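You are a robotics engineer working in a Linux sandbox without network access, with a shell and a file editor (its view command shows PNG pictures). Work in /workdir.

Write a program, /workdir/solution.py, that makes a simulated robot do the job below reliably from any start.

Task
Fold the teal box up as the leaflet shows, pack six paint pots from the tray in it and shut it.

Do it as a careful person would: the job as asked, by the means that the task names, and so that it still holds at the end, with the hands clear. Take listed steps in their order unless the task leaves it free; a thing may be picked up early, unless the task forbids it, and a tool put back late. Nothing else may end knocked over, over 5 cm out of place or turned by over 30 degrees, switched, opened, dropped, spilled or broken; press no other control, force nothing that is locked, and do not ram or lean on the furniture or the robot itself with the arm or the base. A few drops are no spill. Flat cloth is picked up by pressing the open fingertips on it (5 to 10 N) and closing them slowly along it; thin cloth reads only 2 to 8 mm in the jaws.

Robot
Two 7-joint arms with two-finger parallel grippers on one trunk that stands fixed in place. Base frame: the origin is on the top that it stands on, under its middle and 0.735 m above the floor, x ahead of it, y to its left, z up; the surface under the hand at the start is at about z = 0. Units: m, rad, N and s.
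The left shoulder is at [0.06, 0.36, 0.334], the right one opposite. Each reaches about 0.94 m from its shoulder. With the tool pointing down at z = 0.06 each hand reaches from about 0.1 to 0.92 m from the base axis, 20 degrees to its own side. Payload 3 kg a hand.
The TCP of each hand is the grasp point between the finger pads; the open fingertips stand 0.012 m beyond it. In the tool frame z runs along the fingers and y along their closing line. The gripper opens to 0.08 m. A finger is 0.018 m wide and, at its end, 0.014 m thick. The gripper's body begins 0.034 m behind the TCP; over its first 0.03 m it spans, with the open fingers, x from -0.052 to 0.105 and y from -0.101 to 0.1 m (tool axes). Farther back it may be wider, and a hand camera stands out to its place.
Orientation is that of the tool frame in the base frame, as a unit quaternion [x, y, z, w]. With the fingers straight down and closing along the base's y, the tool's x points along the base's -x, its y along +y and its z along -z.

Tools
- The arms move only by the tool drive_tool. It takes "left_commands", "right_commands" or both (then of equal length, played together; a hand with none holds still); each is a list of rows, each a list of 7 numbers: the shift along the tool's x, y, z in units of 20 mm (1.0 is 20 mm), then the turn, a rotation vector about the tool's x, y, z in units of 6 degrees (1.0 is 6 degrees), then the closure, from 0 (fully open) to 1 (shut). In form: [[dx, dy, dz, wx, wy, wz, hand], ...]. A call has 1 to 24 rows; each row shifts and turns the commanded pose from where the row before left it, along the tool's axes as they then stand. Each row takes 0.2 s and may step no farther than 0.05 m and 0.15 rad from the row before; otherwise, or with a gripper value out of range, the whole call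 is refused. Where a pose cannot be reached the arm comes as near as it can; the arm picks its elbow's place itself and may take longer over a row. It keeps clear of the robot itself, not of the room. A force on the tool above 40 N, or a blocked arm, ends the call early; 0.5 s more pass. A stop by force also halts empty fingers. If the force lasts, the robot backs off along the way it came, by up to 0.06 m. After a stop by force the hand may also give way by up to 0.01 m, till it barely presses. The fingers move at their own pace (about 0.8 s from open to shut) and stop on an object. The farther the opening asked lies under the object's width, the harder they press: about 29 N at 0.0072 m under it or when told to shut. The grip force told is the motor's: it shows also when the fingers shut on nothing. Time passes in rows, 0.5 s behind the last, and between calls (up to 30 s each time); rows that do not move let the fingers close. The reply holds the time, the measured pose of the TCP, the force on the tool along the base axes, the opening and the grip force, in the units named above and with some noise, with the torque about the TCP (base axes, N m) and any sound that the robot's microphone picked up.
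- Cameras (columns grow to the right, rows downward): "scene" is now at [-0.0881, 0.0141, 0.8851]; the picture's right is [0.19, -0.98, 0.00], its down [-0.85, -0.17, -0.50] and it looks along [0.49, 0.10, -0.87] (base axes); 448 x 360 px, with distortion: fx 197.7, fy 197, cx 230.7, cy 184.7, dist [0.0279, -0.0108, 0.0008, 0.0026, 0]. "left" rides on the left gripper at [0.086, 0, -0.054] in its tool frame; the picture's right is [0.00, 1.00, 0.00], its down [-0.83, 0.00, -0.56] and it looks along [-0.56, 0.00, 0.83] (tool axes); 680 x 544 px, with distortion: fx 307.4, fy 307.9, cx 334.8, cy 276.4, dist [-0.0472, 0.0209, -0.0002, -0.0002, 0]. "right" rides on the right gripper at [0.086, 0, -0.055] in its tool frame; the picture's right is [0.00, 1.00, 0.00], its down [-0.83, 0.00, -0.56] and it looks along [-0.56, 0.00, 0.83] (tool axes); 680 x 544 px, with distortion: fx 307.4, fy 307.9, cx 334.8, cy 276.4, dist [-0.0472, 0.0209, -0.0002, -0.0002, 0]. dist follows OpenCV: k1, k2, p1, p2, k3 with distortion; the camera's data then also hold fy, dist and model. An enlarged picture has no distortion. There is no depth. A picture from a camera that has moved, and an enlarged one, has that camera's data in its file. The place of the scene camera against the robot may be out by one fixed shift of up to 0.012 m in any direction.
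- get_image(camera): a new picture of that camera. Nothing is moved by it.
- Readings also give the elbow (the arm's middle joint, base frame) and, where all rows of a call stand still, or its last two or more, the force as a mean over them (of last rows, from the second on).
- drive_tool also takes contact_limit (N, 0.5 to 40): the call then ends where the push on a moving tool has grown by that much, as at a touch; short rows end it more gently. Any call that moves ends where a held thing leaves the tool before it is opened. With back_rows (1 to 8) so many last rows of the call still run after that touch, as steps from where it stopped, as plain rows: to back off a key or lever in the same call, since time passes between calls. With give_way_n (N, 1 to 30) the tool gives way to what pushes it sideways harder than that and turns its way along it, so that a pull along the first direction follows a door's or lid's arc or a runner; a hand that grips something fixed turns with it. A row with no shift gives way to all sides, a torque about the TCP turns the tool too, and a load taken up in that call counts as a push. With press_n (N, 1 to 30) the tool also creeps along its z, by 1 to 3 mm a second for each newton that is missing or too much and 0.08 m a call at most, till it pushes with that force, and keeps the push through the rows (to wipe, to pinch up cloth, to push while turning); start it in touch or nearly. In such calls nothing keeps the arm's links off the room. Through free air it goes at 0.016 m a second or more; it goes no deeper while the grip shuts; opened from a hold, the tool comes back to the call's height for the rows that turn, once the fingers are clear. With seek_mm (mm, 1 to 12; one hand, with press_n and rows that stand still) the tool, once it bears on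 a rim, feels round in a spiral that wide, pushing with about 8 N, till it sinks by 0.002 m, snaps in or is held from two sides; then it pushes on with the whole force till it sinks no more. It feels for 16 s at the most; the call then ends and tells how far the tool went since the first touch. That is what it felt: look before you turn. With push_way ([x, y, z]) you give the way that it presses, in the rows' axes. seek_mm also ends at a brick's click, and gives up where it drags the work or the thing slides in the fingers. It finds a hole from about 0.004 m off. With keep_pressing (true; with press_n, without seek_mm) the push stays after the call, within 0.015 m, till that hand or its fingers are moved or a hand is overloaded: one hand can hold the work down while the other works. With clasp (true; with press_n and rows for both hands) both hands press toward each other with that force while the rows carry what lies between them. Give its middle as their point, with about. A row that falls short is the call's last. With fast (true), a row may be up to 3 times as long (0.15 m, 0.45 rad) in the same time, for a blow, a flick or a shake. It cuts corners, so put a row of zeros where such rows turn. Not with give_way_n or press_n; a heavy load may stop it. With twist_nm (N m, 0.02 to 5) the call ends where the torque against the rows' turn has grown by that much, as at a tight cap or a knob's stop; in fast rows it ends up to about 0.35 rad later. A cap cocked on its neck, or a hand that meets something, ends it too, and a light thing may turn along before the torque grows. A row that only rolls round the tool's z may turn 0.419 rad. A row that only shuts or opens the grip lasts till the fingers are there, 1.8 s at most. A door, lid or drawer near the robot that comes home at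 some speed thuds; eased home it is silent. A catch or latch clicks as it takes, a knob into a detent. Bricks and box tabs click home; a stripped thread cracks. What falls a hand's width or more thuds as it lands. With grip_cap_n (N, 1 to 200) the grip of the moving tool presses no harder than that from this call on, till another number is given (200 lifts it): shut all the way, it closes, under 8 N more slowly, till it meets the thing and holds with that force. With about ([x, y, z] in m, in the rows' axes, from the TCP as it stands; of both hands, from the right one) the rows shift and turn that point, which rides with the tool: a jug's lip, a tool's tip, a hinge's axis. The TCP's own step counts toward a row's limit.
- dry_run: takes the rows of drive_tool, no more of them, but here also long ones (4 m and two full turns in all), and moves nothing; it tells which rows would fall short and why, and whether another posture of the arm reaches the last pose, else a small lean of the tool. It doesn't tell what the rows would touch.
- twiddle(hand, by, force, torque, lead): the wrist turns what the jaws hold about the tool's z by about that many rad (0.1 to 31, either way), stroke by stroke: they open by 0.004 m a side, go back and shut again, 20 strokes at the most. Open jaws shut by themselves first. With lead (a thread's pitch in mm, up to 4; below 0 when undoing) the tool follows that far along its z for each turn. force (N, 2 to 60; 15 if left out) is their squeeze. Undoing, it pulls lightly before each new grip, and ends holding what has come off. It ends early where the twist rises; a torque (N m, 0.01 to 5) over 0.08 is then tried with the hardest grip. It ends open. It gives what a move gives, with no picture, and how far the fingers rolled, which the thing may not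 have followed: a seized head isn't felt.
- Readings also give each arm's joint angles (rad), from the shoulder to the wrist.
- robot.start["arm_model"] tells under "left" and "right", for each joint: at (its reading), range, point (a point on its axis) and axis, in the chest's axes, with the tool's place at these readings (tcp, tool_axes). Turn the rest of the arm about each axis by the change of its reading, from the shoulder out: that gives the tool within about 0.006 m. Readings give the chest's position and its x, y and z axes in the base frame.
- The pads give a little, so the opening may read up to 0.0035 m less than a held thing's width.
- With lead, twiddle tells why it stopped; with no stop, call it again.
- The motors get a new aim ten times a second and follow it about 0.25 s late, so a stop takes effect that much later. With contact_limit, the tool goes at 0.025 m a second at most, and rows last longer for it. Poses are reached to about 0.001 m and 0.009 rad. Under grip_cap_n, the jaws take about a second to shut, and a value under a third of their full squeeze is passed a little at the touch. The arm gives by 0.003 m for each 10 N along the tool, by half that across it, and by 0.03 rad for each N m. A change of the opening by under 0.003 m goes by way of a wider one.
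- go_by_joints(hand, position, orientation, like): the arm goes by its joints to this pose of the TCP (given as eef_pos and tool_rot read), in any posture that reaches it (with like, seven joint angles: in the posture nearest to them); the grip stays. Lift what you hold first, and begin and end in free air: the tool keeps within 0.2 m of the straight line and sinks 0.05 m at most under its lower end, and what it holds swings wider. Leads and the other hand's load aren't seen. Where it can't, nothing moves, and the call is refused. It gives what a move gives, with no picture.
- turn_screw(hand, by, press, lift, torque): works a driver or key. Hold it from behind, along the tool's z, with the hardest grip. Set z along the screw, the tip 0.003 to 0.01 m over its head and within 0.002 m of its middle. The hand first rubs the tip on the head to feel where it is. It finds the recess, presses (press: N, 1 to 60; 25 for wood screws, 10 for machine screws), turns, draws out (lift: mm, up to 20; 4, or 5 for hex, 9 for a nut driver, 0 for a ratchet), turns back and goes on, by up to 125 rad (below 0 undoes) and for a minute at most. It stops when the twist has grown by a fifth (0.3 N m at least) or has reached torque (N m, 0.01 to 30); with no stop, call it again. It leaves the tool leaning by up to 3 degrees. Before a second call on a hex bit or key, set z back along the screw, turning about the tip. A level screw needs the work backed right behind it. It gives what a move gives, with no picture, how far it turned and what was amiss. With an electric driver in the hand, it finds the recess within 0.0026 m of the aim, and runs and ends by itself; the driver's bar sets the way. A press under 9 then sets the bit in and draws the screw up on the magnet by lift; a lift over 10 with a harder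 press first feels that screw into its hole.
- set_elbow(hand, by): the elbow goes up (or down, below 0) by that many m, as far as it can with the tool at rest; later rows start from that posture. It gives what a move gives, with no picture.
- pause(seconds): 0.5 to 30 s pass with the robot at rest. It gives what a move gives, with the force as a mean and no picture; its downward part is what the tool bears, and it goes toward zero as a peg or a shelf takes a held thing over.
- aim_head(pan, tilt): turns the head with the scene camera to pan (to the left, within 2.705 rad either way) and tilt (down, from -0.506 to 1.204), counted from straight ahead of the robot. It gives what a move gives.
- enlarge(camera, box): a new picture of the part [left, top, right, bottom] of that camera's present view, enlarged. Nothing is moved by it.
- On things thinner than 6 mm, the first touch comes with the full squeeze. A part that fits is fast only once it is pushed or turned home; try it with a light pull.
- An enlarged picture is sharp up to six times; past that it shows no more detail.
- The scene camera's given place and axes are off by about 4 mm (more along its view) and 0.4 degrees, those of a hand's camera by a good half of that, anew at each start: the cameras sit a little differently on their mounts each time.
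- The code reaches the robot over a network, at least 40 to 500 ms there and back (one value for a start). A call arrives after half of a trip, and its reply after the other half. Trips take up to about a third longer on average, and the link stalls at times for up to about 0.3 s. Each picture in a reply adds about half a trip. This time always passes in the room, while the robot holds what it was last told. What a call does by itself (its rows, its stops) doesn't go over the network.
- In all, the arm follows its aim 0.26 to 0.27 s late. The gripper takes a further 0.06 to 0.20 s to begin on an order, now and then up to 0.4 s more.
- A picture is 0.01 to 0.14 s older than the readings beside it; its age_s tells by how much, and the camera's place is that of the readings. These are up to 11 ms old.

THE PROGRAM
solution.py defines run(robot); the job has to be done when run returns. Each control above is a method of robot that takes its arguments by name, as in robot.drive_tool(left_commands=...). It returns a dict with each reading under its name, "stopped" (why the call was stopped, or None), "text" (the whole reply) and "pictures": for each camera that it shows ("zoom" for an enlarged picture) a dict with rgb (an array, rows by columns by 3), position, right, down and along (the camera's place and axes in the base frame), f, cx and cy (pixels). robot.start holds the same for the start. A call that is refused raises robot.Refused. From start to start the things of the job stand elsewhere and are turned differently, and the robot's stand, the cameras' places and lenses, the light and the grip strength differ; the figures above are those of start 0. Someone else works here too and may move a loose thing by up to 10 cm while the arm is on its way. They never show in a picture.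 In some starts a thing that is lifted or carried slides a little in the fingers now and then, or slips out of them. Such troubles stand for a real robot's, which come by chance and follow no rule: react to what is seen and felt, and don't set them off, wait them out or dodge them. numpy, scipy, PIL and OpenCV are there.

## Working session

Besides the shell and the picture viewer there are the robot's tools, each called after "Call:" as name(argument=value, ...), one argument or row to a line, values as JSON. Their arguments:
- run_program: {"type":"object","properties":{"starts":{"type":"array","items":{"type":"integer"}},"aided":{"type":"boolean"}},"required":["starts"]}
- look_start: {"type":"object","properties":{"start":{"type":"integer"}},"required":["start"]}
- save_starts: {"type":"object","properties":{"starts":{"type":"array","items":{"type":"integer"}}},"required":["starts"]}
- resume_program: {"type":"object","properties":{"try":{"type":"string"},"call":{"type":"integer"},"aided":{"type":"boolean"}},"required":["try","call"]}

Start 0 reads:
time: 0.0
left_eef_pos: [0.4791, 0.0769, 0.2404]
left_tool_rot: [0.0, 1.0, 0.0, 0.0]
left_force: [-0.2, -0.6, 0.0]
left_moment: [-0.03, 0.02, -0.02]
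left_opening: 0.0799
left_grip_force: 0.1
left_joint angles: [0.464, -0.003, 0.129, 2.328, 0.0, 0.817, 0.595]
left_elbow: [0.127, 0.3116, 0.6492]
right_eef_pos: [0.4901, -0.3616, 0.269]
right_tool_rot: [0.0, 1.0, 0.0, 0.0]
right_force: [0.4, -0.4, -0.1]
right_moment: [-0.02, 0.03, 0.05]
right_opening: 0.0801
right_grip_force: 0.0
right_joint angles: [-0.03, -0.271, 0.026, 2.541, 0.009, 0.869, -0.012]
right_elbow: [0.0568, -0.358, 0.6619]
chest position: [-0.0001, 0.0001, 0.3339]
chest axes: [[1.0, 0.0004, 0.0], [-0.0004, 1.0, 0.0], [0.0, 0.0, 1.0]]
head pan, tilt: [0.194, 1.047]
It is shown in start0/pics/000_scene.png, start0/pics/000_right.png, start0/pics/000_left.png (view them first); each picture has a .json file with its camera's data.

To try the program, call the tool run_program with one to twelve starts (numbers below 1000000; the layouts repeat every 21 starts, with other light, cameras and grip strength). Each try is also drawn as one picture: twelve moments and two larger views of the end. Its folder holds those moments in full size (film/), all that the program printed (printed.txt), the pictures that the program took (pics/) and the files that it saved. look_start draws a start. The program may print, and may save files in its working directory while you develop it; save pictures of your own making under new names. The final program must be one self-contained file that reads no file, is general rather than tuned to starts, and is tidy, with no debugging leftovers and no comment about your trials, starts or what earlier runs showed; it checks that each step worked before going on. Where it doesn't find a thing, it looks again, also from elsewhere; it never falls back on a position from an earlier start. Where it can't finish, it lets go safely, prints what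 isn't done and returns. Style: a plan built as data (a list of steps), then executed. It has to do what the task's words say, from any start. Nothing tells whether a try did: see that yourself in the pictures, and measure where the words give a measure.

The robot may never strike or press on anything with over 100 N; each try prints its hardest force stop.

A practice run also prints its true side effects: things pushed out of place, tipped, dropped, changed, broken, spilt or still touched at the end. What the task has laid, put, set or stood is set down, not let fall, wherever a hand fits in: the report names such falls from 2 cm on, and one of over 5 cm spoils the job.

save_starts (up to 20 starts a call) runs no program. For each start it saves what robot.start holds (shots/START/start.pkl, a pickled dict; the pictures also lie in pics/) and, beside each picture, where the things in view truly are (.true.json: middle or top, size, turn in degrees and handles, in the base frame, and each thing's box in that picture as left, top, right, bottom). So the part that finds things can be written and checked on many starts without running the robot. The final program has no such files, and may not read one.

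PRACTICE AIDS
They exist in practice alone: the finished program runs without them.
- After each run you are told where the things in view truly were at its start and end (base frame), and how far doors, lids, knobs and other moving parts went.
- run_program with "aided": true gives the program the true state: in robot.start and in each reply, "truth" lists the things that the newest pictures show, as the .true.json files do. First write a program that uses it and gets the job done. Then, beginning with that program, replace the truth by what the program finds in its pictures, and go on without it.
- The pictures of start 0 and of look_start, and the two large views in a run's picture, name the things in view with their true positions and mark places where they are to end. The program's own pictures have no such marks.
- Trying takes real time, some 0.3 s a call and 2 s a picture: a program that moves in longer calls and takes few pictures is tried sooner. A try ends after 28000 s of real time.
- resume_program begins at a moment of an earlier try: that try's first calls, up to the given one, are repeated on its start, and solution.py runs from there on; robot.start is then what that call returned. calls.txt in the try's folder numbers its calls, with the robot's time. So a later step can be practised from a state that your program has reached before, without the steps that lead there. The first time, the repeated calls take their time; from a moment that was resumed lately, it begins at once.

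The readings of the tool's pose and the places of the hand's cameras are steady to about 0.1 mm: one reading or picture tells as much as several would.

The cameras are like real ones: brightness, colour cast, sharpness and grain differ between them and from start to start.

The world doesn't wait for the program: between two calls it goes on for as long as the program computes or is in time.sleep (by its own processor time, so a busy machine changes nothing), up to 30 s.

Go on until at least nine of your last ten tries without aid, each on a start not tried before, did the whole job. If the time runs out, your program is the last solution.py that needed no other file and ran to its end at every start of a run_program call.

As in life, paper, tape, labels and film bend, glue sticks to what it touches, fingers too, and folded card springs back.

```bash
cd /workdir && ls -laR . | head -50 && for f in start0/pics/*.json; do echo $f; cat $f; echo; done; nproc; free -g; python3 -c "import cv2, scipy, numpy; print(cv2.__version__, scipy.__version__, numpy.__version__)"
```

```text
.:
total 16
drwxr-xr-x  4 agent agent 4096 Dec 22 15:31 .
drwxr-xr-x 22 root  root  4096 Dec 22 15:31 ..
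drwxr-xr-x  2 agent agent 4096 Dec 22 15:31 pics
drwxr-xr-x  3 agent agent 4096 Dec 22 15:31 start0

./pics:
total 8
drwxr-xr-x 2 agent agent 4096 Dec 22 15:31 .
drwxr-xr-x 4 agent agent 4096 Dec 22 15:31 ..

./start0:
total 12
drwxr-xr-x 3 agent agent 4096 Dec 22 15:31 .
drwxr-xr-x 4 agent agent 4096 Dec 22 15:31 ..
drwxr-xr-x 2 agent agent 4096 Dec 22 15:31 pics

./start0/pics:
total 976
drwxr-xr-x 2 agent agent   4096 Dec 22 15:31 .
drwxr-xr-x 3 agent agent   4096 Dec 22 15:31 ..
-rw-r--r-- 1 agent agent    273 Jan  1  1970 000_left.json
-rw-r--r-- 1 agent agent 393416 Jan  1  1970 000_left.png
-rw-r--r-- 1 agent agent    275 Jan  1  1970 000_right.json
-rw-r--r-- 1 agent agent 358665 Jan  1  1970 000_right.png
-rw-r--r-- 1 agent agent    275 Jan  1  1970 000_scene.json
-rw-r--r-- 1 agent agent 218258 Jan  1  1970 000_scene.png
start0/pics/000_left.json
{"position": [0.3935, 0.0765, 0.2945], "right": [-0.0009, 1.0, -0.0006], "down": [0.8269, 0.0011, 0.5624], "along": [0.5624, 0.0, -0.8269], "f": 307.4, "cx": 334.8, "cy": 276.4, "fy": 307.9, "dist": [-0.0472, 0.0209, -0.0002, -0.0002, 0], "model": "radial", "age_s": 0.032}
start0/pics/000_right.json
{"position": [0.4044, -0.3621, 0.3235], "right": [-0.0012, 1.0, -0.0007], "down": [0.827, 0.0014, 0.5621], "along": [0.5621, 0.0001, -0.827], "f": 307.4, "cx": 334.8, "cy": 276.4, "fy": 307.9, "dist": [-0.0472, 0.0209, -0.0002, -0.0002, 0], "model": "radial", "age_s": 0.041}
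start0/pics/000_scene.json
{"position": [-0.0881, 0.0141, 0.8851], "right": [0.193, -0.9812, 0.0], "down": [-0.8495, -0.167, -0.5005], "along": [0.4911, 0.0966, -0.8657], "f": 197.7, "cx": 230.7, "cy": 184.7, "fy": 197.0, "dist": [0.0279, -0.0108, 0.0008, 0.0026, 0], "model": "radial", "age_s": 0.036}
2
               total        used        free      shared  buff/cache   available
Mem:               3           0           3           0           0           3
Swap:              0           0           0
4.12.0 1.16.1 2.3.5
```

View /workdir/start0/pics/000_scene.png

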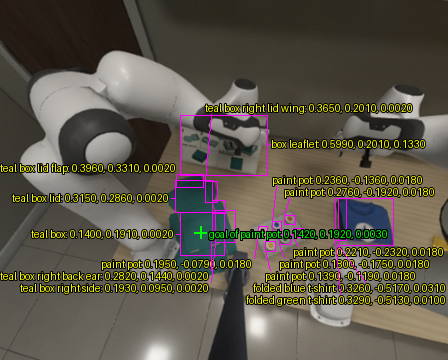

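View /workdir/start0/pics/000_right.png

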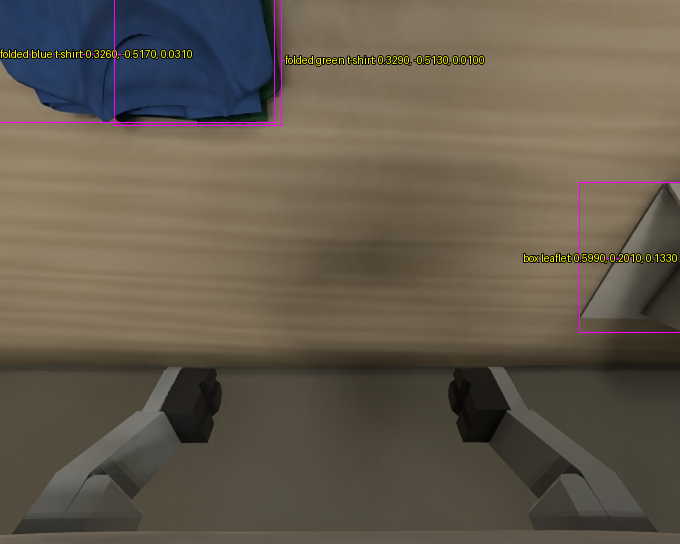

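View /workdir/start0/pics/000_left.png

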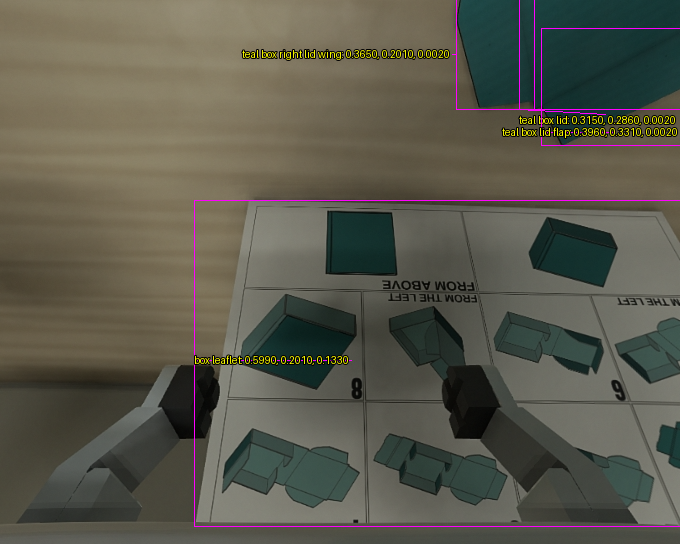

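Call:
save_starts(
  starts=[0,1,2,3,4,5,6,7,8,9,10,11,12,13,14,15,16,17,18,19],
)

```text
shots/0: start.pkl, pics/000_scene.true.json, pics/000_right.true.json, pics/000_left.true.json
shots/1: start.pkl, pics/000_scene.true.json, pics/000_right.true.json, pics/000_left.true.json
shots/2: start.pkl, pics/000_scene.true.json, pics/000_right.true.json, pics/000_left.true.json
shots/3: start.pkl, pics/000_scene.true.json, pics/000_right.true.json, pics/000_left.true.json
shots/4: start.pkl, pics/000_scene.true.json, pics/000_right.true.json, pics/000_left.true.json
shots/5: start.pkl, pics/000_scene.true.json, pics/000_right.true.json, pics/000_left.true.json
shots/6: start.pkl, pics/000_scene.true.json, pics/000_right.true.json, pics/000_left.true.json
shots/7: start.pkl, pics/000_scene.true.json, pics/000_right.true.json, pics/000_left.true.json
shots/8: start.pkl, pics/000_scene.true.json, pics/000_right.true.json, pics/000_left.true.json
shots/9: start.pkl, pics/000_scene.true.json, pics/000_right.true.json, pics/000_left.true.json
shots/10: start.pkl, pics/000_scene.true.json, pics/000_right.true.json, pics/000_left.true.json
shots/11: start.pkl, pics/000_scene.true.json, pics/000_right.true.json, pics/000_left.true.json
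shots/12: start.pkl, pics/000_scene.true.json, pics/000_right.true.json, pics/000_left.true.json
shots/13: start.pkl, pics/000_scene.true.json, pics/000_right.true.json, pics/000_left.true.json
shots/14: start.pkl, pics/000_scene.true.json, pics/000_right.true.json, pics/000_left.true.json
shots/15: start.pkl, pics/000_scene.true.json, pics/000_right.true.json, pics/000_left.true.json
shots/16: start.pkl, pics/000_scene.true.json, pics/000_right.true.json, pics/000_left.true.json
shots/17: start.pkl, pics/000_scene.true.json, pics/000_right.true.json, pics/000_left.true.json
shots/18: start.pkl, pics/000_scene.true.json, pics/000_right.true.json, pics/000_left.true.json
shots/19: start.pkl, pics/000_scene.true.json, pics/000_right.true.json, pics/000_left.true.json
```

Call:
look_start(
  start=1,
)

```text
time: 0.0
left_eef_pos: [0.5494, 0.1075, 0.2813]
left_tool_rot: [0.0, 1.0, 0.0, 0.0]
left_force: [0.4, 0.3, 0.4]
left_moment: [-0.01, -0.01, -0.01]
left_opening: 0.08
left_grip_force: 0.0
left_joint angles: [0.403, 0.063, 0.075, 2.128, -0.005, 0.951, 0.48]
left_elbow: [0.1518, 0.3125, 0.6462]
right_eef_pos: [0.6943, -0.3599, 0.2408]
right_tool_rot: [0.0, 1.0, 0.0, 0.0]
right_force: [-1.0, -0.5, -0.6]
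right_moment: [0.03, 0.0, 0.01]
right_opening: 0.0801
right_grip_force: 0.0
right_joint angles: [-0.016, 0.349, 0.017, 1.84, -0.007, 0.953, 0.005]
right_elbow: [0.2466, -0.3621, 0.602]
chest position: [0.0002, 0.0002, 0.334]
chest axes: [[1.0, 0.0, 0.0], [0.0, 1.0, 0.0], [0.0, 0.0, 1.0]]
head pan, tilt: [0.358, 1.206]
pictures: runs/002_start1/pics/000_scene.png, runs/002_start1/pics/000_right.png, runs/002_start1/pics/000_left.png
```

```bash
cd /workdir && cat shots/0/pics/000_scene.true.json; echo; python3 -c "
import pickle
s=pickle.load(open('shots/0/start.pkl','rb'))
for k,v in s.items():
    if k=='pictures':
        for c,p in v.items():
            print(c,{kk:(vv if kk!='rgb' else vv.shape) for kk,vv in p.items()})
    else: print(k,':',v)
"
```

```text
{"time_s": 0.0, "things": [{"name": "teal box", "centre": [0.14, 0.191, 0.002], "size": [0.168, 0.153, 0.003], "yaw": -61.0, "tilt": 0, "foot_top_z": [0.0, 0.003], "box": [180, 212, 224, 255]}, {"name": "paint pot", "centre": [0.276, -0.192, 0.018], "size": [0.038, 0.038, 0.027], "yaw": -148.0, "tilt": 0, "foot_top_z": [0.004, 0.031], "box": [284, 215, 295, 224]}, {"name": "teal box inside", "top": [0.142, 0.192, 0.003], "size": [0.141, 0.116], "yaw": -61.0}, {"name": "paint pot", "centre": [0.221, -0.232, 0.018], "size": [0.038, 0.038, 0.027], "yaw": -134.0, "tilt": 0, "foot_top_z": [0.004, 0.031], "box": [293, 228, 303, 237]}, {"name": "paint pot", "centre": [0.18, -0.175, 0.018], "size": [0.038, 0.038, 0.027], "yaw": -162.0, "tilt": 0, "foot_top_z": [0.004, 0.031], "box": [279, 234, 290, 244]}, {"name": "paint pot", "centre": [0.195, -0.079, 0.018], "size": [0.038, 0.038, 0.027], "yaw": -164.0, "tilt": 0, "foot_top_z": [0.004, 0.031], "box": [258, 226, 267, 236]}, {"name": "paint pot", "centre": [0.139, -0.119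, 0.018], "size": [0.038, 0.038, 0.027], "yaw": -150.0, "tilt": 0, "foot_top_z": [0.004, 0.031], "box": [265, 241, 275, 251]}, {"name": "paint pot", "centre": [0.236, -0.136, 0.018], "size": [0.038, 0.038, 0.027], "yaw": -136.0, "tilt": 0, "foot_top_z": [0.004, 0.031], "box": [272, 221, 281, 231]}, {"name": "box leaflet", "centre": [0.599, 0.201, 0.133], "size": [0.42, 0.193, 0.265], "yaw": -91.0, "tilt": 0, "foot_top_z": [0.0, 0.265], "box": [180, 115, 267, 175]}, {"name": "teal box right lid wing", "centre": [0.365, 0.201, 0.002], "handles": [[0.383, 0.193, 0.002]], "moves": "turns", "axis": [-0.88, -0.48, 0.0], "pivot": [0.353, 0.217, 0.002], "now": 0.0, "shut_open": [90.0, 0.0], "box": [205, 181, 217, 202]}, {"name": "teal box right back ear", "centre": [0.282, 0.144, 0.002], "handles": [[0.299, 0.158, 0.002]], "moves": "turns", "axis": [0.48, -0.88, 0.0], "pivot": [0.258, 0.129, 0.002], "now": 0.0, "shut_open": [90.0, 0.0], "box": [212, 200, 225, 213]}, {"name": "folded blue t-shirt", "centre": [0.326, -0.517, 0.031], "size": [0.215, 0.244, 0.021], "yaw": -89.0, "tilt": 0, "foot_top_z": [0.019, 0.043], "box": [338, 198, 393, 245]}, {"name": "folded green t-shirt", "centre": [0.329, -0.513, 0.01], "size": [0.215, 0.244, 0.021], "yaw": -91.0, "tilt": 0, "foot_top_z": [-0.002, 0.022], "box": [335, 198, 346, 240]}, {"name": "teal box lid", "centre": [0.315, 0.286, 0.002], "moves": "turns", "axis": [0.48, -0.88, 0.0], "pivot": [0.252, 0.252, 0.002], "now": 0.0, "shut_open": [90.0, 0.0], "box": [175, 180, 212, 212]}, {"name": "teal box lid flap", "centre": [0.396, 0.331, 0.002], "handles": [[0.408, 0.338, 0.002]], "moves": "turns", "axis": [0.48, -0.88, 0.0], "pivot": [0.378, 0.321, 0.002], "now": 0.0, "shut_open": [90.0, 0.0], "box": [176, 174, 203, 187]}, {"name": "teal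 box right side", "centre": [0.193, 0.095, 0.002], "moves": "turns", "axis": [-0.88, -0.48, 0.0], "pivot": [0.181, 0.117, 0.002], "now": -0.0, "shut_open": [90.0, 0.0], "box": [215, 210, 235, 242]}]}
stopped : None
text : time: 0.0
left_eef_pos: [0.4791, 0.0769, 0.2404]
left_tool_rot: [0.0, 1.0, 0.0, 0.0]
left_force: [-0.2, -0.6, 0.0]
left_moment: [-0.03, 0.02, -0.02]
left_opening: 0.0799
left_grip_force: 0.1
left_joint angles: [0.464, -0.003, 0.129, 2.328, 0.0, 0.817, 0.595]
left_elbow: [0.127, 0.3116, 0.6492]
right_eef_pos: [0.4901, -0.3616, 0.269]
right_tool_rot: [0.0, 1.0, 0.0, 0.0]
right_force: [0.4, -0.4, -0.1]
right_moment: [-0.02, 0.03, 0.05]
right_opening: 0.0801
right_grip_force: 0.0
right_joint angles: [-0.03, -0.271, 0.026, 2.541, 0.009, 0.869, -0.012]
right_elbow: [0.0568, -0.358, 0.6619]
chest position: [-0.0001, 0.0001, 0.3339]
chest axes: [[1.0, 0.0004, 0.0], [-0.0004, 1.0, 0.0], [0.0, 0.0, 1.0]]
head pan, tilt: [0.194, 1.047]
time : 0.0
left_eef_pos : [0.4791, 0.0769, 0.2404]
left_tool_rot : [0.0, 1.0, 0.0, 0.0]
left_force : [-0.2, -0.6, 0.0]
left_moment : [-0.03, 0.02, -0.02]
left_opening : 0.0799
left_grip_force : 0.1
left_joint angles : [0.464, -0.003, 0.129, 2.328, 0.0, 0.817, 0.595]
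left_elbow : [0.127, 0.3116, 0.6492]
right_eef_pos : [0.4901, -0.3616, 0.269]
right_tool_rot : [0.0, 1.0, 0.0, 0.0]
right_force : [0.4, -0.4, -0.1]
right_moment : [-0.02, 0.03, 0.05]
right_opening : 0.0801
right_grip_force : 0.0
right_joint angles : [-0.03, -0.271, 0.026, 2.541, 0.009, 0.869, -0.012]
right_elbow : [0.0568, -0.358, 0.6619]
chest position : [-0.0001, 0.0001, 0.3339]
chest axes : [[1.0, 0.0004, 0.0], [-0.0004, 1.0, 0.0], [0.0, 0.0, 1.0]]
head pan, tilt : [0.194, 1.047]
scene {'position': array([-0.0881,  0.0141,  0.8851]), 'right': array([ 0.193 , -0.9812,  0.    ]), 'down': array([-0.8495, -0.167 , -0.5005]), 'along': array([ 0.4911,  0.0966, -0.8657]), 'f': 197.7, 'cx': 230.7, 'cy': 184.7, 'fy': 197.0, 'dist': array([ 0.0279, -0.0108,  0.0008,  0.0026,  0.    ]), 'model': 'radial', 'age_s': 0.036, 'rgb': (360, 448, 3)}
right {'position': array([ 0.4044, -0.3621,  0.3235]), 'right': array([-1.2e-03,  1.0e+00, -7.0e-04]), 'down': array([0.827 , 0.0014, 0.5621]), 'along': array([ 5.621e-01,  1.000e-04, -8.270e-01]), 'f': 307.4, 'cx': 334.8, 'cy': 276.4, 'fy': 307.9, 'dist': array([-0.0472,  0.0209, -0.0002, -0.0002,  0.    ]), 'model': 'radial', 'age_s': 0.041, 'rgb': (544, 680, 3)}
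left {'position': array([0.3935, 0.0765, 0.2945]), 'right': array([-9.e-04,  1.e+00, -6.e-04]), 'down': array([0.8269, 0.0011, 0.5624]), 'along': array([ 0.5624,  0.    , -0.8269]), 'f': 307.4, 'cx': 334.8, 'cy': 276.4, 'fy': 307.9, 'dist': array([-0.0472,  0.0209, -0.0002, -0.0002,  0.    ]), 'model': 'radial', 'age_s': 0.032, 'rgb': (544, 680, 3)}
arm_model : {'left': {'at': [0.46461, -0.00332, 0.12985, 2.32792, 0.00052, 0.81681, 0.59446], 'range': [[-2.86234, 2.86234], [-1.72788, 1.72788], [-2.86234, 2.86234], [0.10472, 3.03687], [-2.86234, 2.86234], [-0.57596, 3.12414], [-3.64774, 2.07694]], 'point': [[0.06, 0.36, 0.0], [0.06, 0.36, 0.0], [0.0591, 0.3605, 0.316], [0.1274, 0.3143, 0.3163], [0.4062, 0.1259, 0.1136], [0.4062, 0.1259, 0.1136], [0.4791, 0.0766, 0.0066]], 'axis': [[0.0, 0.0, -1.0], [0.4481, 0.894, 0.0], [0.003, -0.0015, -1.0], [0.5601, 0.8284, 0.0004], [-0.6041, 0.4081, 0.6845], [0.5598, 0.8286, 0.0001], [-0.0001, 0.0, 1.0]], 'slides': [False, False, False, False, False, False, False], 'tcp': [0.4791, 0.0766, -0.0934], 'tool_axes': [[-1.0, -0.0004, -0.0001], [-0.0004, 1.0, 0.0], [0.0001, 0.0, -1.0]]}, 'right': {'at': [-0.03019, -0.27, 0.02548, 2.54155, 0.0089, 0.87005, -0.01187], 'range': [[-2.86234, 2.86234], [-1.72788, 1.72788], [-2.86234, 2.86234], [0.10472, 3.03687], [-2.86234, 2.86234], [-0.57596, 3.12414], [-3.64774, 2.07694]], 'point': [[0.06, -0.36, 0.0], [0.06, -0.36, 0.0], [-0.0243, -0.3575, 0.3046], [0.0552, -0.3578, 0.3266], [0.4019, -0.361, 0.142], [0.4019, -0.361, 0.142], [0.4899, -0.362, 0.035]], 'axis': [[0.0, 0.0, 1.0], [0.0302, 0.9995, 0.0], [-0.2667, 0.0081, 0.9638], [0.0057, 1.0, -0.0068], [0.7643, -0.0087, -0.6448], [0.0115, 0.9999, 0.0], [0.0, 0.0, -1.0]], 'slides': [False, False, False, False, False, False, False], 'tcp': [0.4899, -0.362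, -0.065], 'tool_axes': [[-1.0, -0.0005, 0.0], [-0.0005, 1.0, 0.0], [0.0, 0.0, -1.0]]}}
```

```bash
cd /workdir && mkdir -p my && python3 -c "
import cv2, numpy as np
ims=[cv2.imread(f'shots/{i}/pics/000_scene.png') for i in range(20)]
for i,im in enumerate(ims): cv2.putText(im,str(i),(5,20),0,0.7,(0,255,255),2)
print([im.shape for im in ims])
cv2.imwrite('my/sceneA.png',np.vstack([np.hstack(ims[r*4:r*4+4]) for r in range(3)]))
cv2.imwrite('my/sceneB.png',np.vstack([np.hstack(ims[r*4:r*4+4]) for r in range(3,5)]))
"
```

```text
[(360, 448, 3), (360, 448, 3), (360, 448, 3), (360, 448, 3), (360, 448, 3), (360, 448, 3), (360, 448, 3), (360, 448, 3), (360, 448, 3), (360, 448, 3), (360, 448, 3), (360, 448, 3), (360, 448, 3), (360, 448, 3), (360, 448, 3), (360, 448, 3), (360, 448, 3), (360, 448, 3), (360, 448, 3), (360, 448, 3)]
```

View /workdir/my/sceneA.png

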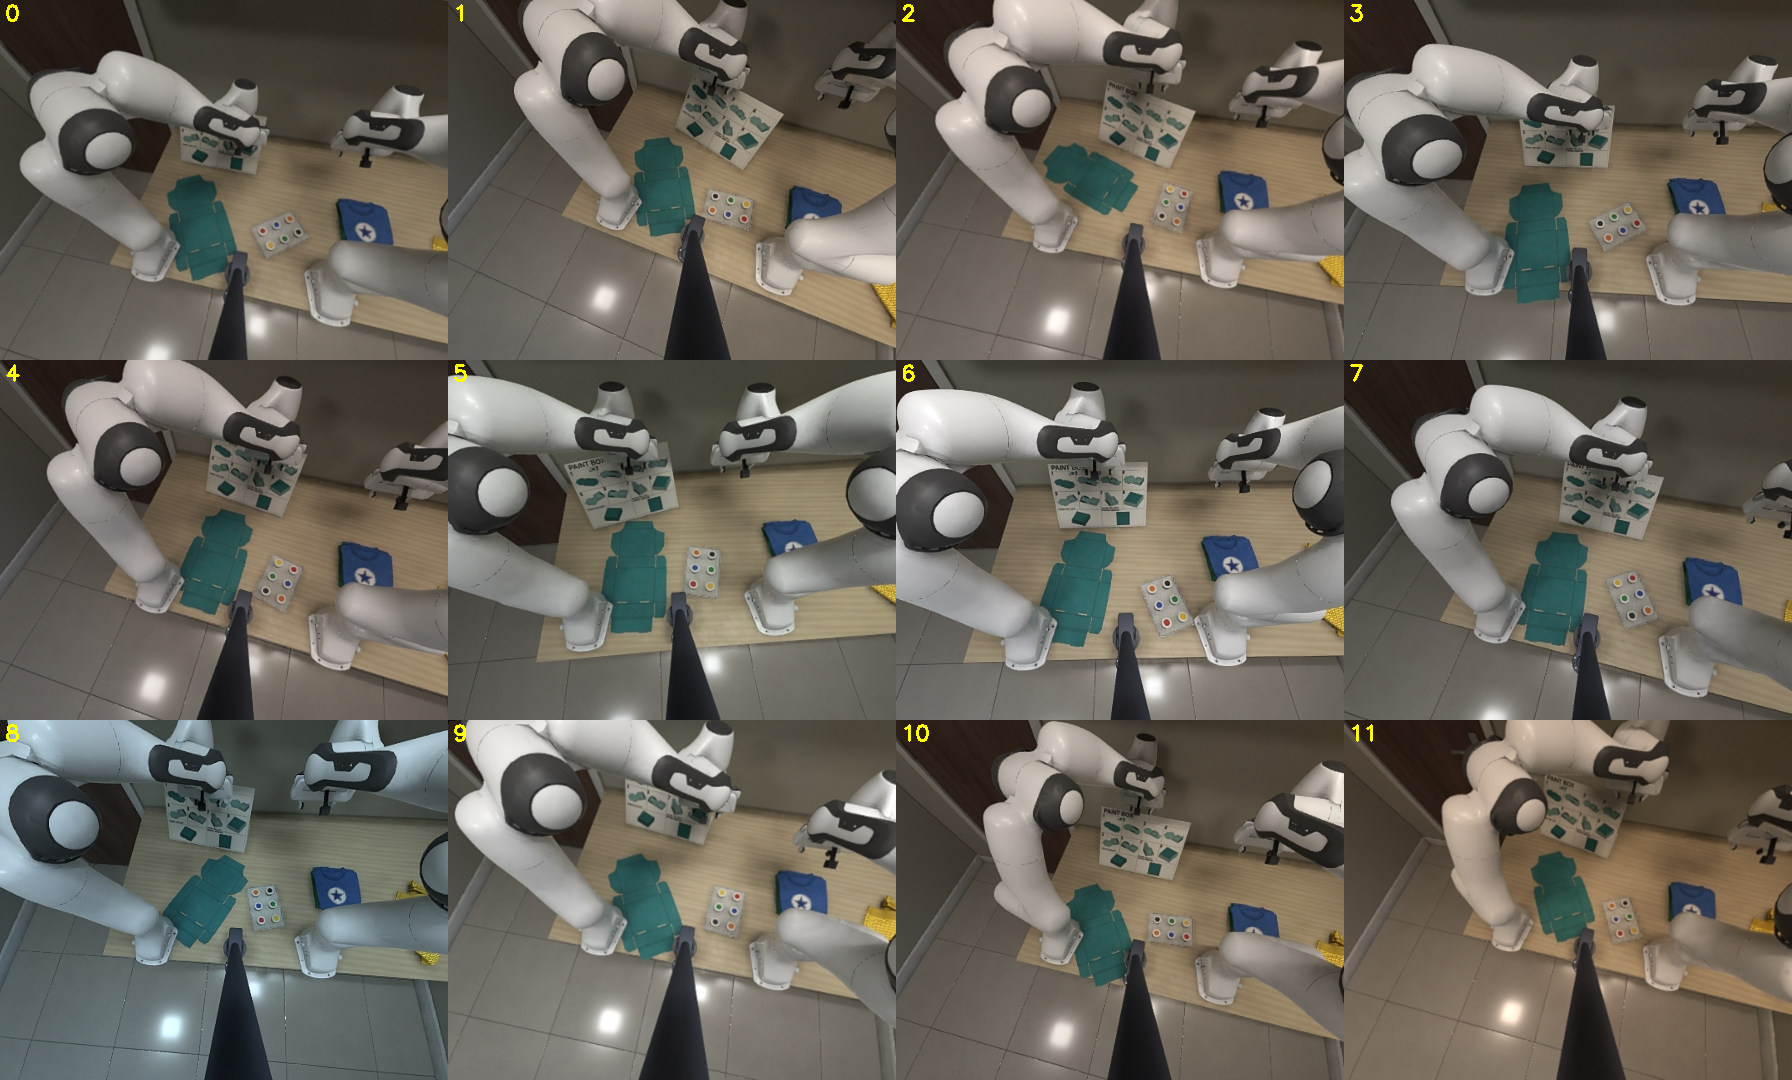

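```bash
cd /workdir && python3 -c "
import json,pickle,glob
for i in range(20):
    th={}
    pots=[]
    for c in ['scene','left','right']:
        for t in json.load(open(f'shots/{i}/pics/000_{c}.true.json'))['things']:
            if t['name']=='paint pot':
                if t['centre'] not in [p['centre'] for p in pots]: pots.append(t)
            else: th[t['name']]=t
    s=pickle.load(open(f'shots/{i}/start.pkl','rb'))
    b=th.get('teal box',{}); ins=th.get('teal box inside',{})
    import numpy as np
    print(i,'box',b.get('centre'),b.get('size'),b.get('yaw'),ins.get('size'),'pots',len(pots),np.round(np.mean([p['centre'] for p in pots],0),3) if pots else None,pots[0]['size'] if pots else None,'leaf',th.get('box leaflet',{}).get('centre'),th.get('box leaflet',{}).get('yaw'))
    print('    L',s['left_eef_pos'],'R',s['right_eef_pos'],[(k,v.get('centre')) for k,v in th.items() if 'teal box' not in k and k!='box leaflet'])
"
```

```text
0 box [0.14, 0.191, 0.002] [0.168, 0.153, 0.003] -61.0 [0.141, 0.116] pots 6 [ 0.208 -0.156  0.018] [0.038, 0.038, 0.027] leaf [0.599, 0.201, 0.133] -91.0
    L [0.4791, 0.0769, 0.2404] R [0.4901, -0.3616, 0.269] [('folded blue t-shirt', [0.326, -0.517, 0.031]), ('folded green t-shirt', [0.329, -0.513, 0.01])]
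1 box [0.136, 0.187, 0.002] [0.168, 0.153, 0.003] -62.0 [0.141, 0.116] pots 6 [ 0.174 -0.115  0.018] [0.038, 0.038, 0.027] leaf [0.539, 0.041, 0.133] -108.0
    L [0.5494, 0.1075, 0.2813] R [0.6943, -0.3599, 0.2408] []
2 box [0.275, 0.22, 0.002] [0.168, 0.153, 0.003] -21.0 [0.141, 0.116] pots 6 [ 0.208 -0.151  0.018] [0.038, 0.038, 0.027] leaf [0.554, 0.056, 0.133] -107.0
    L [0.5623, 0.035, 0.3425] R [0.5569, -0.3799, 0.2564] [('folded blue t-shirt', [0.325, -0.467, 0.031]), ('folded green t-shirt', [0.328, -0.463, 0.01])]
3 box [0.079, 0.175, 0.002] [0.168, 0.153, 0.003] -81.0 [0.141, 0.116] pots 6 [ 0.198 -0.162  0.018] [0.038, 0.038, 0.027] leaf [0.589, 0.08, 0.133] -90.0
    L [0.4851, 0.0075, 0.2693] R [0.4892, -0.4604, 0.2746] [('folded blue t-shirt', [0.326, -0.517, 0.031]), ('folded green t-shirt', [0.329, -0.513, 0.01]), ('tray', [0.198, -0.162, 0.005])]
4 box [0.152, 0.168, 0.002] [0.168, 0.153, 0.003] -92.0 [0.141, 0.116] pots 6 [ 0.174 -0.128  0.018] [0.038, 0.038, 0.027] leaf [0.62, 0.112, 0.133] -97.0
    L [0.5264, 0.0303, 0.2879] R [0.5196, -0.4102, 0.2546] [('folded blue t-shirt', [0.325, -0.467, 0.031]), ('folded green t-shirt', [0.328, -0.463, 0.01])]
5 box [0.141, 0.18, 0.002] [0.168, 0.153, 0.003] -93.0 [0.141, 0.116] pots 6 [ 0.18  -0.112  0.018] [0.038, 0.038, 0.027] leaf [0.565, 0.191, 0.133] -77.0
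    L [0.5488, 0.138, 0.2593] R [0.4989, -0.2538, 0.2614] [('folded blue t-shirt', [0.275, -0.517, 0.031])]
6 box [0.17, 0.205, 0.002] [0.168, 0.153, 0.003] -100.0 [0.141, 0.116] pots 6 [ 0.128 -0.165  0.018] [0.038, 0.038, 0.027] leaf [0.603, 0.106, 0.133] -89.0
    L [0.5501, 0.0946, 0.3155] R [0.545, -0.4272, 0.2475] [('folded blue t-shirt', [0.326, -0.467, 0.031]), ('folded green t-shirt', [0.328, -0.463, 0.01])]
7 box [0.135, 0.17, 0.002] [0.168, 0.153, 0.003] -85.0 [0.141, 0.116] pots 6 [ 0.197 -0.15   0.018] [0.038, 0.038, 0.027] leaf [0.594, 0.032, 0.133] -92.0
    L [0.532, 0.0077, 0.3024] R [0.4517, -0.4975, 0.3079] [('folded blue t-shirt', [0.326, -0.467, 0.031]), ('folded green t-shirt', [0.328, -0.463, 0.01])]
8 box [0.187, 0.181, 0.002] [0.168, 0.153, 0.003] -119.0 [0.141, 0.116] pots 6 [ 0.21  -0.132  0.018] [0.038, 0.038, 0.027] leaf [0.633, 0.174, 0.133] -99.0
    L [0.5327, 0.1488, 0.292] R [0.5124, -0.2598, 0.3181] [('folded blue t-shirt', [0.325, -0.467, 0.031])]
9 box [0.116, 0.189, 0.002] [0.168, 0.153, 0.003] -60.0 [0.141, 0.116] pots 6 [ 0.196 -0.15   0.018] [0.038, 0.038, 0.027] leaf [0.642, 0.19, 0.133] -98.0
    L [0.4851, 0.0139, 0.2504] R [0.3879, -0.3905, 0.2503] [('folded blue t-shirt', [0.326, -0.467, 0.031]), ('folded green t-shirt', [0.328, -0.463, 0.01]), ('tray', [0.196, -0.15, 0.005])]
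10 box [0.054, 0.172, 0.002] [0.168, 0.153, 0.003] -58.0 [0.141, 0.116] pots 6 [ 0.183 -0.14   0.018] [0.038, 0.038, 0.027] leaf [0.562, 0.092, 0.133] -92.0
    L [0.662, 0.1202, 0.2455] R [0.4292, -0.3426, 0.3421] [('folded blue t-shirt', [0.276, -0.517, 0.031]), ('folded green t-shirt', [0.279, -0.513, 0.01])]
11 box [0.196, 0.149, 0.002] [0.168, 0.153, 0.003] -61.0 [0.141, 0.116] pots 6 [ 0.179 -0.15   0.018] [0.038, 0.038, 0.027] leaf [0.641, 0.166, 0.133] -101.0
    L [0.5935, -0.0455, 0.324] R [0.4508, -0.4981, 0.3061] [('folded blue t-shirt', [0.326, -0.467, 0.031]), ('folded green t-shirt', [0.328, -0.463, 0.01])]
12 box [0.13, 0.184, 0.002] [0.168, 0.153, 0.003] -83.0 [0.141, 0.116] pots 6 [ 0.147 -0.128  0.018] [0.038, 0.038, 0.027] leaf [0.593, 0.136, 0.133] -110.0
    L [0.671, 0.047, 0.3183] R [0.5042, -0.4437, 0.2449] [('folded blue t-shirt', [0.326, -0.467, 0.031]), ('folded green t-shirt', [0.328, -0.463, 0.01])]
13 box [0.054, 0.179, 0.002] [0.168, 0.153, 0.003] -91.0 [0.141, 0.116] pots 6 [ 0.19  -0.12   0.018] [0.038, 0.038, 0.027] leaf [0.54, 0.057, 0.133] -97.0
    L [0.6531, 0.1354, 0.2411] R [0.4423, -0.3061, 0.3336] [('folded blue t-shirt', [0.275, -0.517, 0.031]), ('folded green t-shirt', [0.278, -0.513, 0.01])]
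14 box [0.185, 0.128, 0.002] [0.168, 0.153, 0.003] -68.0 [0.141, 0.116] pots 6 [ 0.141 -0.174  0.018] [0.038, 0.038, 0.027] leaf [0.628, 0.021, 0.133] -98.0
    L [0.555, -0.0738, 0.2883] R [0.6944, -0.3601, 0.2406] []
15 box [0.185, 0.111, 0.002] [0.168, 0.153, 0.003] -89.0 [0.141, 0.116] pots 6 [ 0.138 -0.159  0.018] [0.038, 0.038, 0.027] leaf [0.64, 0.09, 0.133] -87.0
    L [0.555, -0.0718, 0.3073] R [0.4625, -0.4777, 0.3426] [('folded blue t-shirt', [0.326, -0.517, 0.031]), ('folded green t-shirt', [0.329, -0.513, 0.01])]
16 box [0.118, 0.202, 0.002] [0.168, 0.153, 0.003] -80.0 [0.141, 0.116] pots 6 [ 0.195 -0.054  0.018] [0.038, 0.038, 0.027] leaf [0.624, 0.146, 0.133] -101.0
    L [0.4831, 0.29, 0.2908] R [0.6003, -0.2813, 0.3419] []
17 box [0.163, 0.136, 0.002] [0.168, 0.153, 0.003] -83.0 [0.141, 0.116] pots 6 [ 0.184 -0.161  0.018] [0.038, 0.038, 0.027] leaf [0.609, 0.17, 0.133] -83.0
    L [0.5546, 0.0762, 0.326] R [0.4879, -0.3941, 0.3245] [('folded blue t-shirt', [0.326, -0.467, 0.031]), ('folded green t-shirt', [0.328, -0.463, 0.01])]
18 box [0.185, 0.139, 0.002] [0.168, 0.153, 0.003] -111.0 [0.141, 0.116] pots 6 [ 0.192 -0.15   0.018] [0.038, 0.038, 0.027] leaf [0.618, 0.125, 0.133] -85.0
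    L [0.5572, 0.0526, 0.2471] R [0.4381, -0.4256, 0.3424] [('folded blue t-shirt', [0.326, -0.517, 0.031]), ('folded green t-shirt', [0.329, -0.513, 0.01])]
19 box [0.174, 0.186, 0.002] [0.168, 0.153, 0.003] -105.0 [0.141, 0.116] pots 6 [ 0.207 -0.137  0.018] [0.038, 0.038, 0.027] leaf [0.649, 0.111, 0.133] -97.0
    L [0.5605, 0.1985, 0.2963] R [0.4847, -0.2799, 0.2897] [('folded blue t-shirt', [0.326, -0.467, 0.031]), ('folded green t-shirt', [0.328, -0.463, 0.01])]
```

```bash
cd /workdir && cat > solution.py <<'EOF'
import numpy as np, cv2, pickle, os, json
from scipy.spatial.transform import Rotation as Rot
def run(robot):
    print(os.getcwd(), os.listdir('.'))
    print([m for m in dir(robot) if not m.startswith('_')])
    r=robot.go_by_joints(hand='left',position=[0.45,0.55,0.45],orientation=[0,1,0,0])
    print(r['text']); print(r.keys())
    r=robot.aim_head(pan=0.25,tilt=0.85)
    print(r['text']); print(r.keys(), r['pictures'].keys())
    r=robot.get_image(camera='scene')
    p=r['pictures']['scene']
    def proj(P):
        d=np.array(P)-p['position']; z=d@p['along']
        return p['cx']+p['f']*(d@p['right'])/z, p['cy']+p['f']*(d@p['down'])/z
    u,v=proj([0.58,0.2,0.133])
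    r=robot.enlarge(camera='scene',box=[int(u-55),int(v-40),int(u+55),int(v+40)])
    print(r['text'],r['pictures']['zoom']['rgb'].shape)
    for du in (-25,25):
        for dv in (-18,18):
            r=robot.enlarge(camera='scene',box=[int(u+du-30),int(v+dv-24),int(u+du+30),int(v+dv+24)])
    r=robot.aim_head(pan=0.5,tilt=1.2)
    r=robot.get_image(camera='scene')
    p=r['pictures']['scene']
    u,v=proj([0.2,0.22,0])
    r=robot.enlarge(camera='scene',box=[int(u-80),int(v-66),int(u+80),int(v+66)])
    print(json.dumps(r.get('truth'),indent=0))
    r=robot.go_by_joints(hand='left',position=[0.25,0.2,0.35],orientation=[0,1,0,0])
    r=robot.get_image(camera='left')
    r=robot.drive_tool(left_commands=[[0,0,0,0,1,0,0]]*4)
    print(r['text']); print(r.keys(), r['pictures'].keys())
EOF
```

```text
(no output)
```

Call:
run_program(
  starts=[0],
  aided=true,
)

```text
start 0: the program ran to its end; ended at 17 s after 14 calls; force stops 0; side effects: none; picture: runs/003_start0/film.png
truly, at the start (base frame, m): teal box middle [0.14, 0.191, 0.002], turned -61.0 degrees; paint pot middle [0.276, -0.192, 0.018], turned -148.0 degrees; teal box inside top [0.142, 0.192, 0.003], turned -61.0 degrees; paint pot middle [0.221, -0.232, 0.018], turned -134.0 degrees; paint pot middle [0.18, -0.175, 0.018], turned -162.0 degrees; paint pot middle [0.195, -0.079, 0.018], turned -164.0 degrees; paint pot middle [0.139, -0.119, 0.018], turned -150.0 degrees; paint pot middle [0.236, -0.136, 0.018], turned -136.0 degrees; box leaflet middle [0.599, 0.201, 0.133], turned -91.0 degrees; teal box right lid wing middle [0.365, 0.201, 0.002], turned to 0.0 degrees (shut 90.0, open 0.0); teal box right back ear middle [0.282, 0.144, 0.002], turned to 0.0 degrees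 (shut 90.0, open 0.0); folded blue t-shirt middle [0.326, -0.517, 0.031], turned -89.0 degrees; folded green t-shirt middle [0.329, -0.513, 0.01], turned -91.0 degrees; teal box lid middle [0.315, 0.286, 0.002], turned to 0.0 degrees (shut 90.0, open 0.0); teal box lid flap middle [0.396, 0.331, 0.002], turned to 0.0 degrees (shut 90.0, open 0.0); teal box right side middle [0.193, 0.095, 0.002], turned to -0.0 degrees (shut 90.0, open 0.0)
truly, at the end (base frame, m): teal box middle [0.14, 0.191, 0.002], turned -61.0 degrees; paint pot middle [0.276, -0.192, 0.018], turned -148.0 degrees; teal box inside top [0.142, 0.192, 0.003], turned -61.0 degrees; paint pot middle [0.221, -0.232, 0.018], turned -134.0 degrees; paint pot middle [0.18, -0.175, 0.018], turned -162.0 degrees; paint pot middle [0.195, -0.079, 0.018], turned -164.0 degrees; paint pot middle [0.139, -0.119, 0.018], turned -150.0 degrees; paint pot middle [0.236, -0.136, 0.018], turned -136.0 degrees; folded blue t-shirt middle [0.326, -0.517, 0.031], turned -89.0 degrees; folded green t-shirt middle [0.329, -0.513, 0.01], turned -91.0 degrees; teal box back wall middle [0.23, 0.24, 0.002], turned to -0.0 degrees (shut 90.0, open 0.0); teal box right back ear middle [0.282, 0.144, 0.002], turned to 0.0 degrees (shut 90.0, open 0.0); teal box lid middle [0.315, 0.286, 0.002], turned to 0.0 degrees (shut 90.0, open 0.0); teal box right lid wing middle [0.365, 0.201, 0.002], turned to 0.0 degrees (shut 90.0, open 0.0); teal box right side middle [0.193, 0.095, 0.002], turned to -0.0 degrees (shut 90.0, open 0.0); teal box left back ear middle [0.177, 0.336, 0.002], turned to 0.0 degrees (shut 90.0, open 0.0)
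truly, parts that move: teal box right lid wing turns from 90 (shut) to 0 (open) degrees: 0 at the start, 0 to 0 on the way, 0 at the end; teal box right back ear turns from 90 (shut) to 0 (open) degrees: 0 at the start, 0 to 0 on the way, 0 at the end; teal box lid turns from 90 (shut) to 0 (open) degrees: 0 at the start, 0 to 0 on the way, 0 at the end; teal box lid flap turns from 90 (shut) to 0 (open) degrees: 0 at the start, 0 to 0 on the way, 0 at the end; teal box right side turns from 90 (shut) to 0 (open) degrees: -0 at the start, -0 to -0 on the way, -0 at the end; door lever turns from 0 (shut) to 40 (open) degrees: -0 at the start, -0 to -0 on the way, -0 at the end; teal box back wall turns from 90 (shut) to 0 (open) degrees: -0 at the start, -0 to -0 on the way, -0 at the end; teal box left back ear turns from 90 (shut) to 0 (open) degrees: 0 at the start, 0 to 0 on the way, 0 at the end

],
"size": [
0.038,
0.038,
0.027
],
"yaw": -162.0,
"tilt": 0,
"foot_top_z": [
0.004,
0.031
]
},
{
"name": "paint pot",
"centre": [
0.195,
-0.079,
0.018
],
"size": [
0.038,
0.038,
0.027
],
"yaw": -164.0,
"tilt": 0,
"foot_top_z": [
0.004,
0.031
]
},
{
"name": "paint pot",
"centre": [
0.139,
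-0.119,
0.018
],
"size": [
0.038,
0.038,
0.027
],
"yaw": -150.0,
"tilt": 0,
"foot_top_z": [
0.004,
0.031
]
},
{
"name": "paint pot",
"centre": [
0.236,
-0.136,
0.018
],
"size": [
0.038,
0.038,
0.027
],
"yaw": -136.0,
"tilt": 0,
"foot_top_z": [
0.004,
0.031
]
},
{
"name": "folded blue t-shirt",
"centre": [
0.326,
-0.517,
0.031
],
"size": [
0.215,
0.244,
0.021
],
"yaw": -89.0,
"tilt": 0,
"foot_top_z": [
0.019,
0.043
]
},
{
"name": "folded green t-shirt",
"centre": [
0.329,
-0.513,
0.01
],
"size": [
0.215,
0.244,
0.021
],
"yaw": -91.0,
"tilt": 0,
"foot_top_z": [
-0.002,
0.022
]
},
{
"name": "door lever",
"centre": [
0.822,
0.712,
0.286
],
"handles": [
[
0.744,
0.742,
0.287
]
],
"moves": "turns",
"axis": [
-1.0,
0.0,
0.0
],
"pivot": [
0.802,
0.672,
0.285
],
"now": -0.0,
"shut_open": [
0.0,
40.0
]
},
{
"name": "tray",
"centre": [
0.208,
-0.155,
0.005
],
"size": [
0.15,
0.22,
0.01
],
"yaw": -144.0,
"tilt": 0,
"foot_top_z": [
0.0,
0.01
]
}
]
time: 16.3
left_eef_pos: [0.2503, 0.1997, 0.3499]
left_tool_rot: [0.001, 0.978, -0.001, -0.209]
left_force: [-0.1, 0.1, 0.2]
left_moment: [-0.02, -0.01, -0.02]
left_opening: 0.0799
left_grip_force: 0.1
left_joint angles: [0.506, -0.745, 0.016, 2.658, 0.216, 1.597, 0.48]
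left_elbow: [-0.0745, 0.4341, 0.6234]
right_eef_pos: [0.4901, -0.3616, 0.269]
right_tool_rot: [-0.001, 1.0, 0.0, 0.0]
right_force: [1.1, -0.6, 0.3]
right_moment: [0.01, 0.0, -0.02]
right_opening: 0.0801
right_grip_force: 0.1
right_joint angles: [-0.03, -0.271, 0.026, 2.541, 0.009, 0.869, -0.012]
right_elbow: [0.0568, -0.358, 0.6619]
left joints allow a turn about the tool's z of: [5.236, -2.443]
chest position: [-0.0001, 0.0001, 0.3339]
chest axes: [[1.0, -0.0001, 0.0], [0.0001, 1.0, 0.0], [0.0, 0.0, 1.0]]
head pan, tilt: [0.499, 1.199]
dict_keys(['stopped', 'text', 'time', 'left_eef_pos', 'left_tool_rot', 'left_force', 'left_moment', 'left_opening', 'left_grip_force', 'left_joint angles', 'left_elbow', 'right_eef_pos', 'right_tool_rot', 'right_force', 'right_moment', 'right_opening', 'right_grip_force', 'right_joint angles', 'right_elbow', "left joints allow a turn about the tool's z of", 'chest position', 'chest axes', 'head pan, tilt', 'truth', 'pictures']) dict_keys([])
```

```bash
cd /workdir/runs/003_start0 && ls -R . && cat calls.txt && head -c 2500 printed.txt
```

```text
.:
calls.txt
film
film.png
pics
printed.txt
solution.py

./film:
00_0s.png
01_0s.png
02_5s.png
03_5s.png
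04_5s.png
05_10s.png
06_10s.png
07_16s.png
08_16s.png
09_16s.png
10_17s.png
11_17s.png

./pics:
000_left.json
000_left.png
000_right.json
000_right.png
000_scene.json
000_scene.png
003_scene.json
003_scene.png
004_zoom.json
004_zoom.png
005_zoom.json
005_zoom.png
006_zoom.json
006_zoom.png
007_zoom.json
007_zoom.png
008_zoom.json
008_zoom.png
010_scene.json
010_scene.png
011_zoom.json
011_zoom.png
013_left.json
013_left.png
1 3.0 s go_by_joints
2 4.5 s aim_head
3 4.9 s get_image
4 5.5 s enlarge
5 6.0 s enlarge
6 6.6 s enlarge
7 7.2 s enlarge
8 7.8 s enlarge
9 9.6 s aim_head
10 10.0 s get_image
11 10.6 s enlarge
12 13.9 s go_by_joints
13 14.3 s get_image
14 16.3 s drive_tool
/workdir/runs/003_start0 ['.link', 'solution.py', 'printed.txt', 'pics']
['Refused', 'start']
time: 3.0
left_eef_pos: [0.451, 0.5493, 0.4495]
left_tool_rot: [0.001, 1.0, 0.0, 0.0]
left_force: [0.4, 0.0, 0.1]
left_moment: [0.01, 0.02, -0.02]
left_opening: 0.0799
left_grip_force: 0.2
left_joint angles: [0.286, -0.497, -0.597, 2.173, -0.276, 1.398, -0.204]
left_elbow: [-0.014, 0.4297, 0.6425]
right_eef_pos: [0.4901, -0.3616, 0.269]
right_tool_rot: [-0.001, 1.0, 0.0, 0.0]
right_force: [-1.1, 1.2, -0.2]
right_moment: [0.0, 0.04, -0.01]
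right_opening: 0.0801
right_grip_force: 0.0
right_joint angles: [-0.03, -0.271, 0.026, 2.541, 0.009, 0.869, -0.012]
right_elbow: [0.0568, -0.358, 0.6619]
chest position: [-0.0001, 0.0001, 0.3339]
chest axes: [[1.0, 0.0001, 0.0], [-0.0001, 1.0, 0.0], [0.0, 0.0, 1.0]]
head pan, tilt: [0.194, 1.047]
dict_keys(['stopped', 'text', 'time', 'left_eef_pos', 'left_tool_rot', 'left_force', 'left_moment', 'left_opening', 'left_grip_force', 'left_joint angles', 'left_elbow', 'right_eef_pos', 'right_tool_rot', 'right_force', 'right_moment', 'right_opening', 'right_grip_force', 'right_joint angles', 'right_elbow', 'chest position', 'chest axes', 'head pan, tilt', 'truth', 'pictures'])
time: 4.5
left_eef_pos: [0.4507, 0.549, 0.4495]
left_tool_rot: [0.001, 1.0, 0.0, 0.0]
left_force: [0.3, 0.2, -0.6]
left_moment: [0.05, 0.0, -0.03]
left_opening: 0.0799
left_grip_force: 0.0
left_joint angles: [0.284, -0.499, -0.595, 2.173, -0.276, 1.398, -0.204]
left_elbow: [-0.0144, 0.4312, 0.6469]
right_eef_pos: [0.4901, -0.3616, 0.269]
right_tool_rot: [-0.001, 1.0, 0.0, 0.0]
right_force: [-0.4, 0.3, 0.0]
right_moment: [-0.01, 0.03, -0.02]
right_opening: 0.0801
right_grip_force: 0.1
right_joint angles: [-0.03, -0.269, 0.026, 2.541, 0.009, 0.869, -0.012]
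right_elbow: [0.0568, -0.358, 0.6619]
chest position: [-0.0001, 0.0001, 0.3339]
chest axes: [[1.0, 0.0, 0.0], [0.0, 1.0, 0.0], [0.0, 0.0, 1.0]]
head pan, tilt: [0.25, 0.852]
dict_keys(['stopped', 'text', 'time', 'left_eef_pos', 'left_tool_rot', 'left_force', 'left_moment', 'left_opening', 'left_grip_force', 'left_joint angles', 'left_elbow', 'right_eef_pos', 'right_tool_rot', 'right_force', 'right_moment', 'right_opening', 'right_grip_force', 'right_joint angles', 'right_elbow', 'chest position', 'chest axes', 'head pan, tilt', 'truth', 'pictures']) dict_keys([])
4.08 times; it has an f, cx and cy of its own (358, 448, 3)
[
{
"name": "teal box",
"centre": [
0.14,
0.191,
0.002
],
"size": [
0.168,
0.153,
0.003
],
"
```

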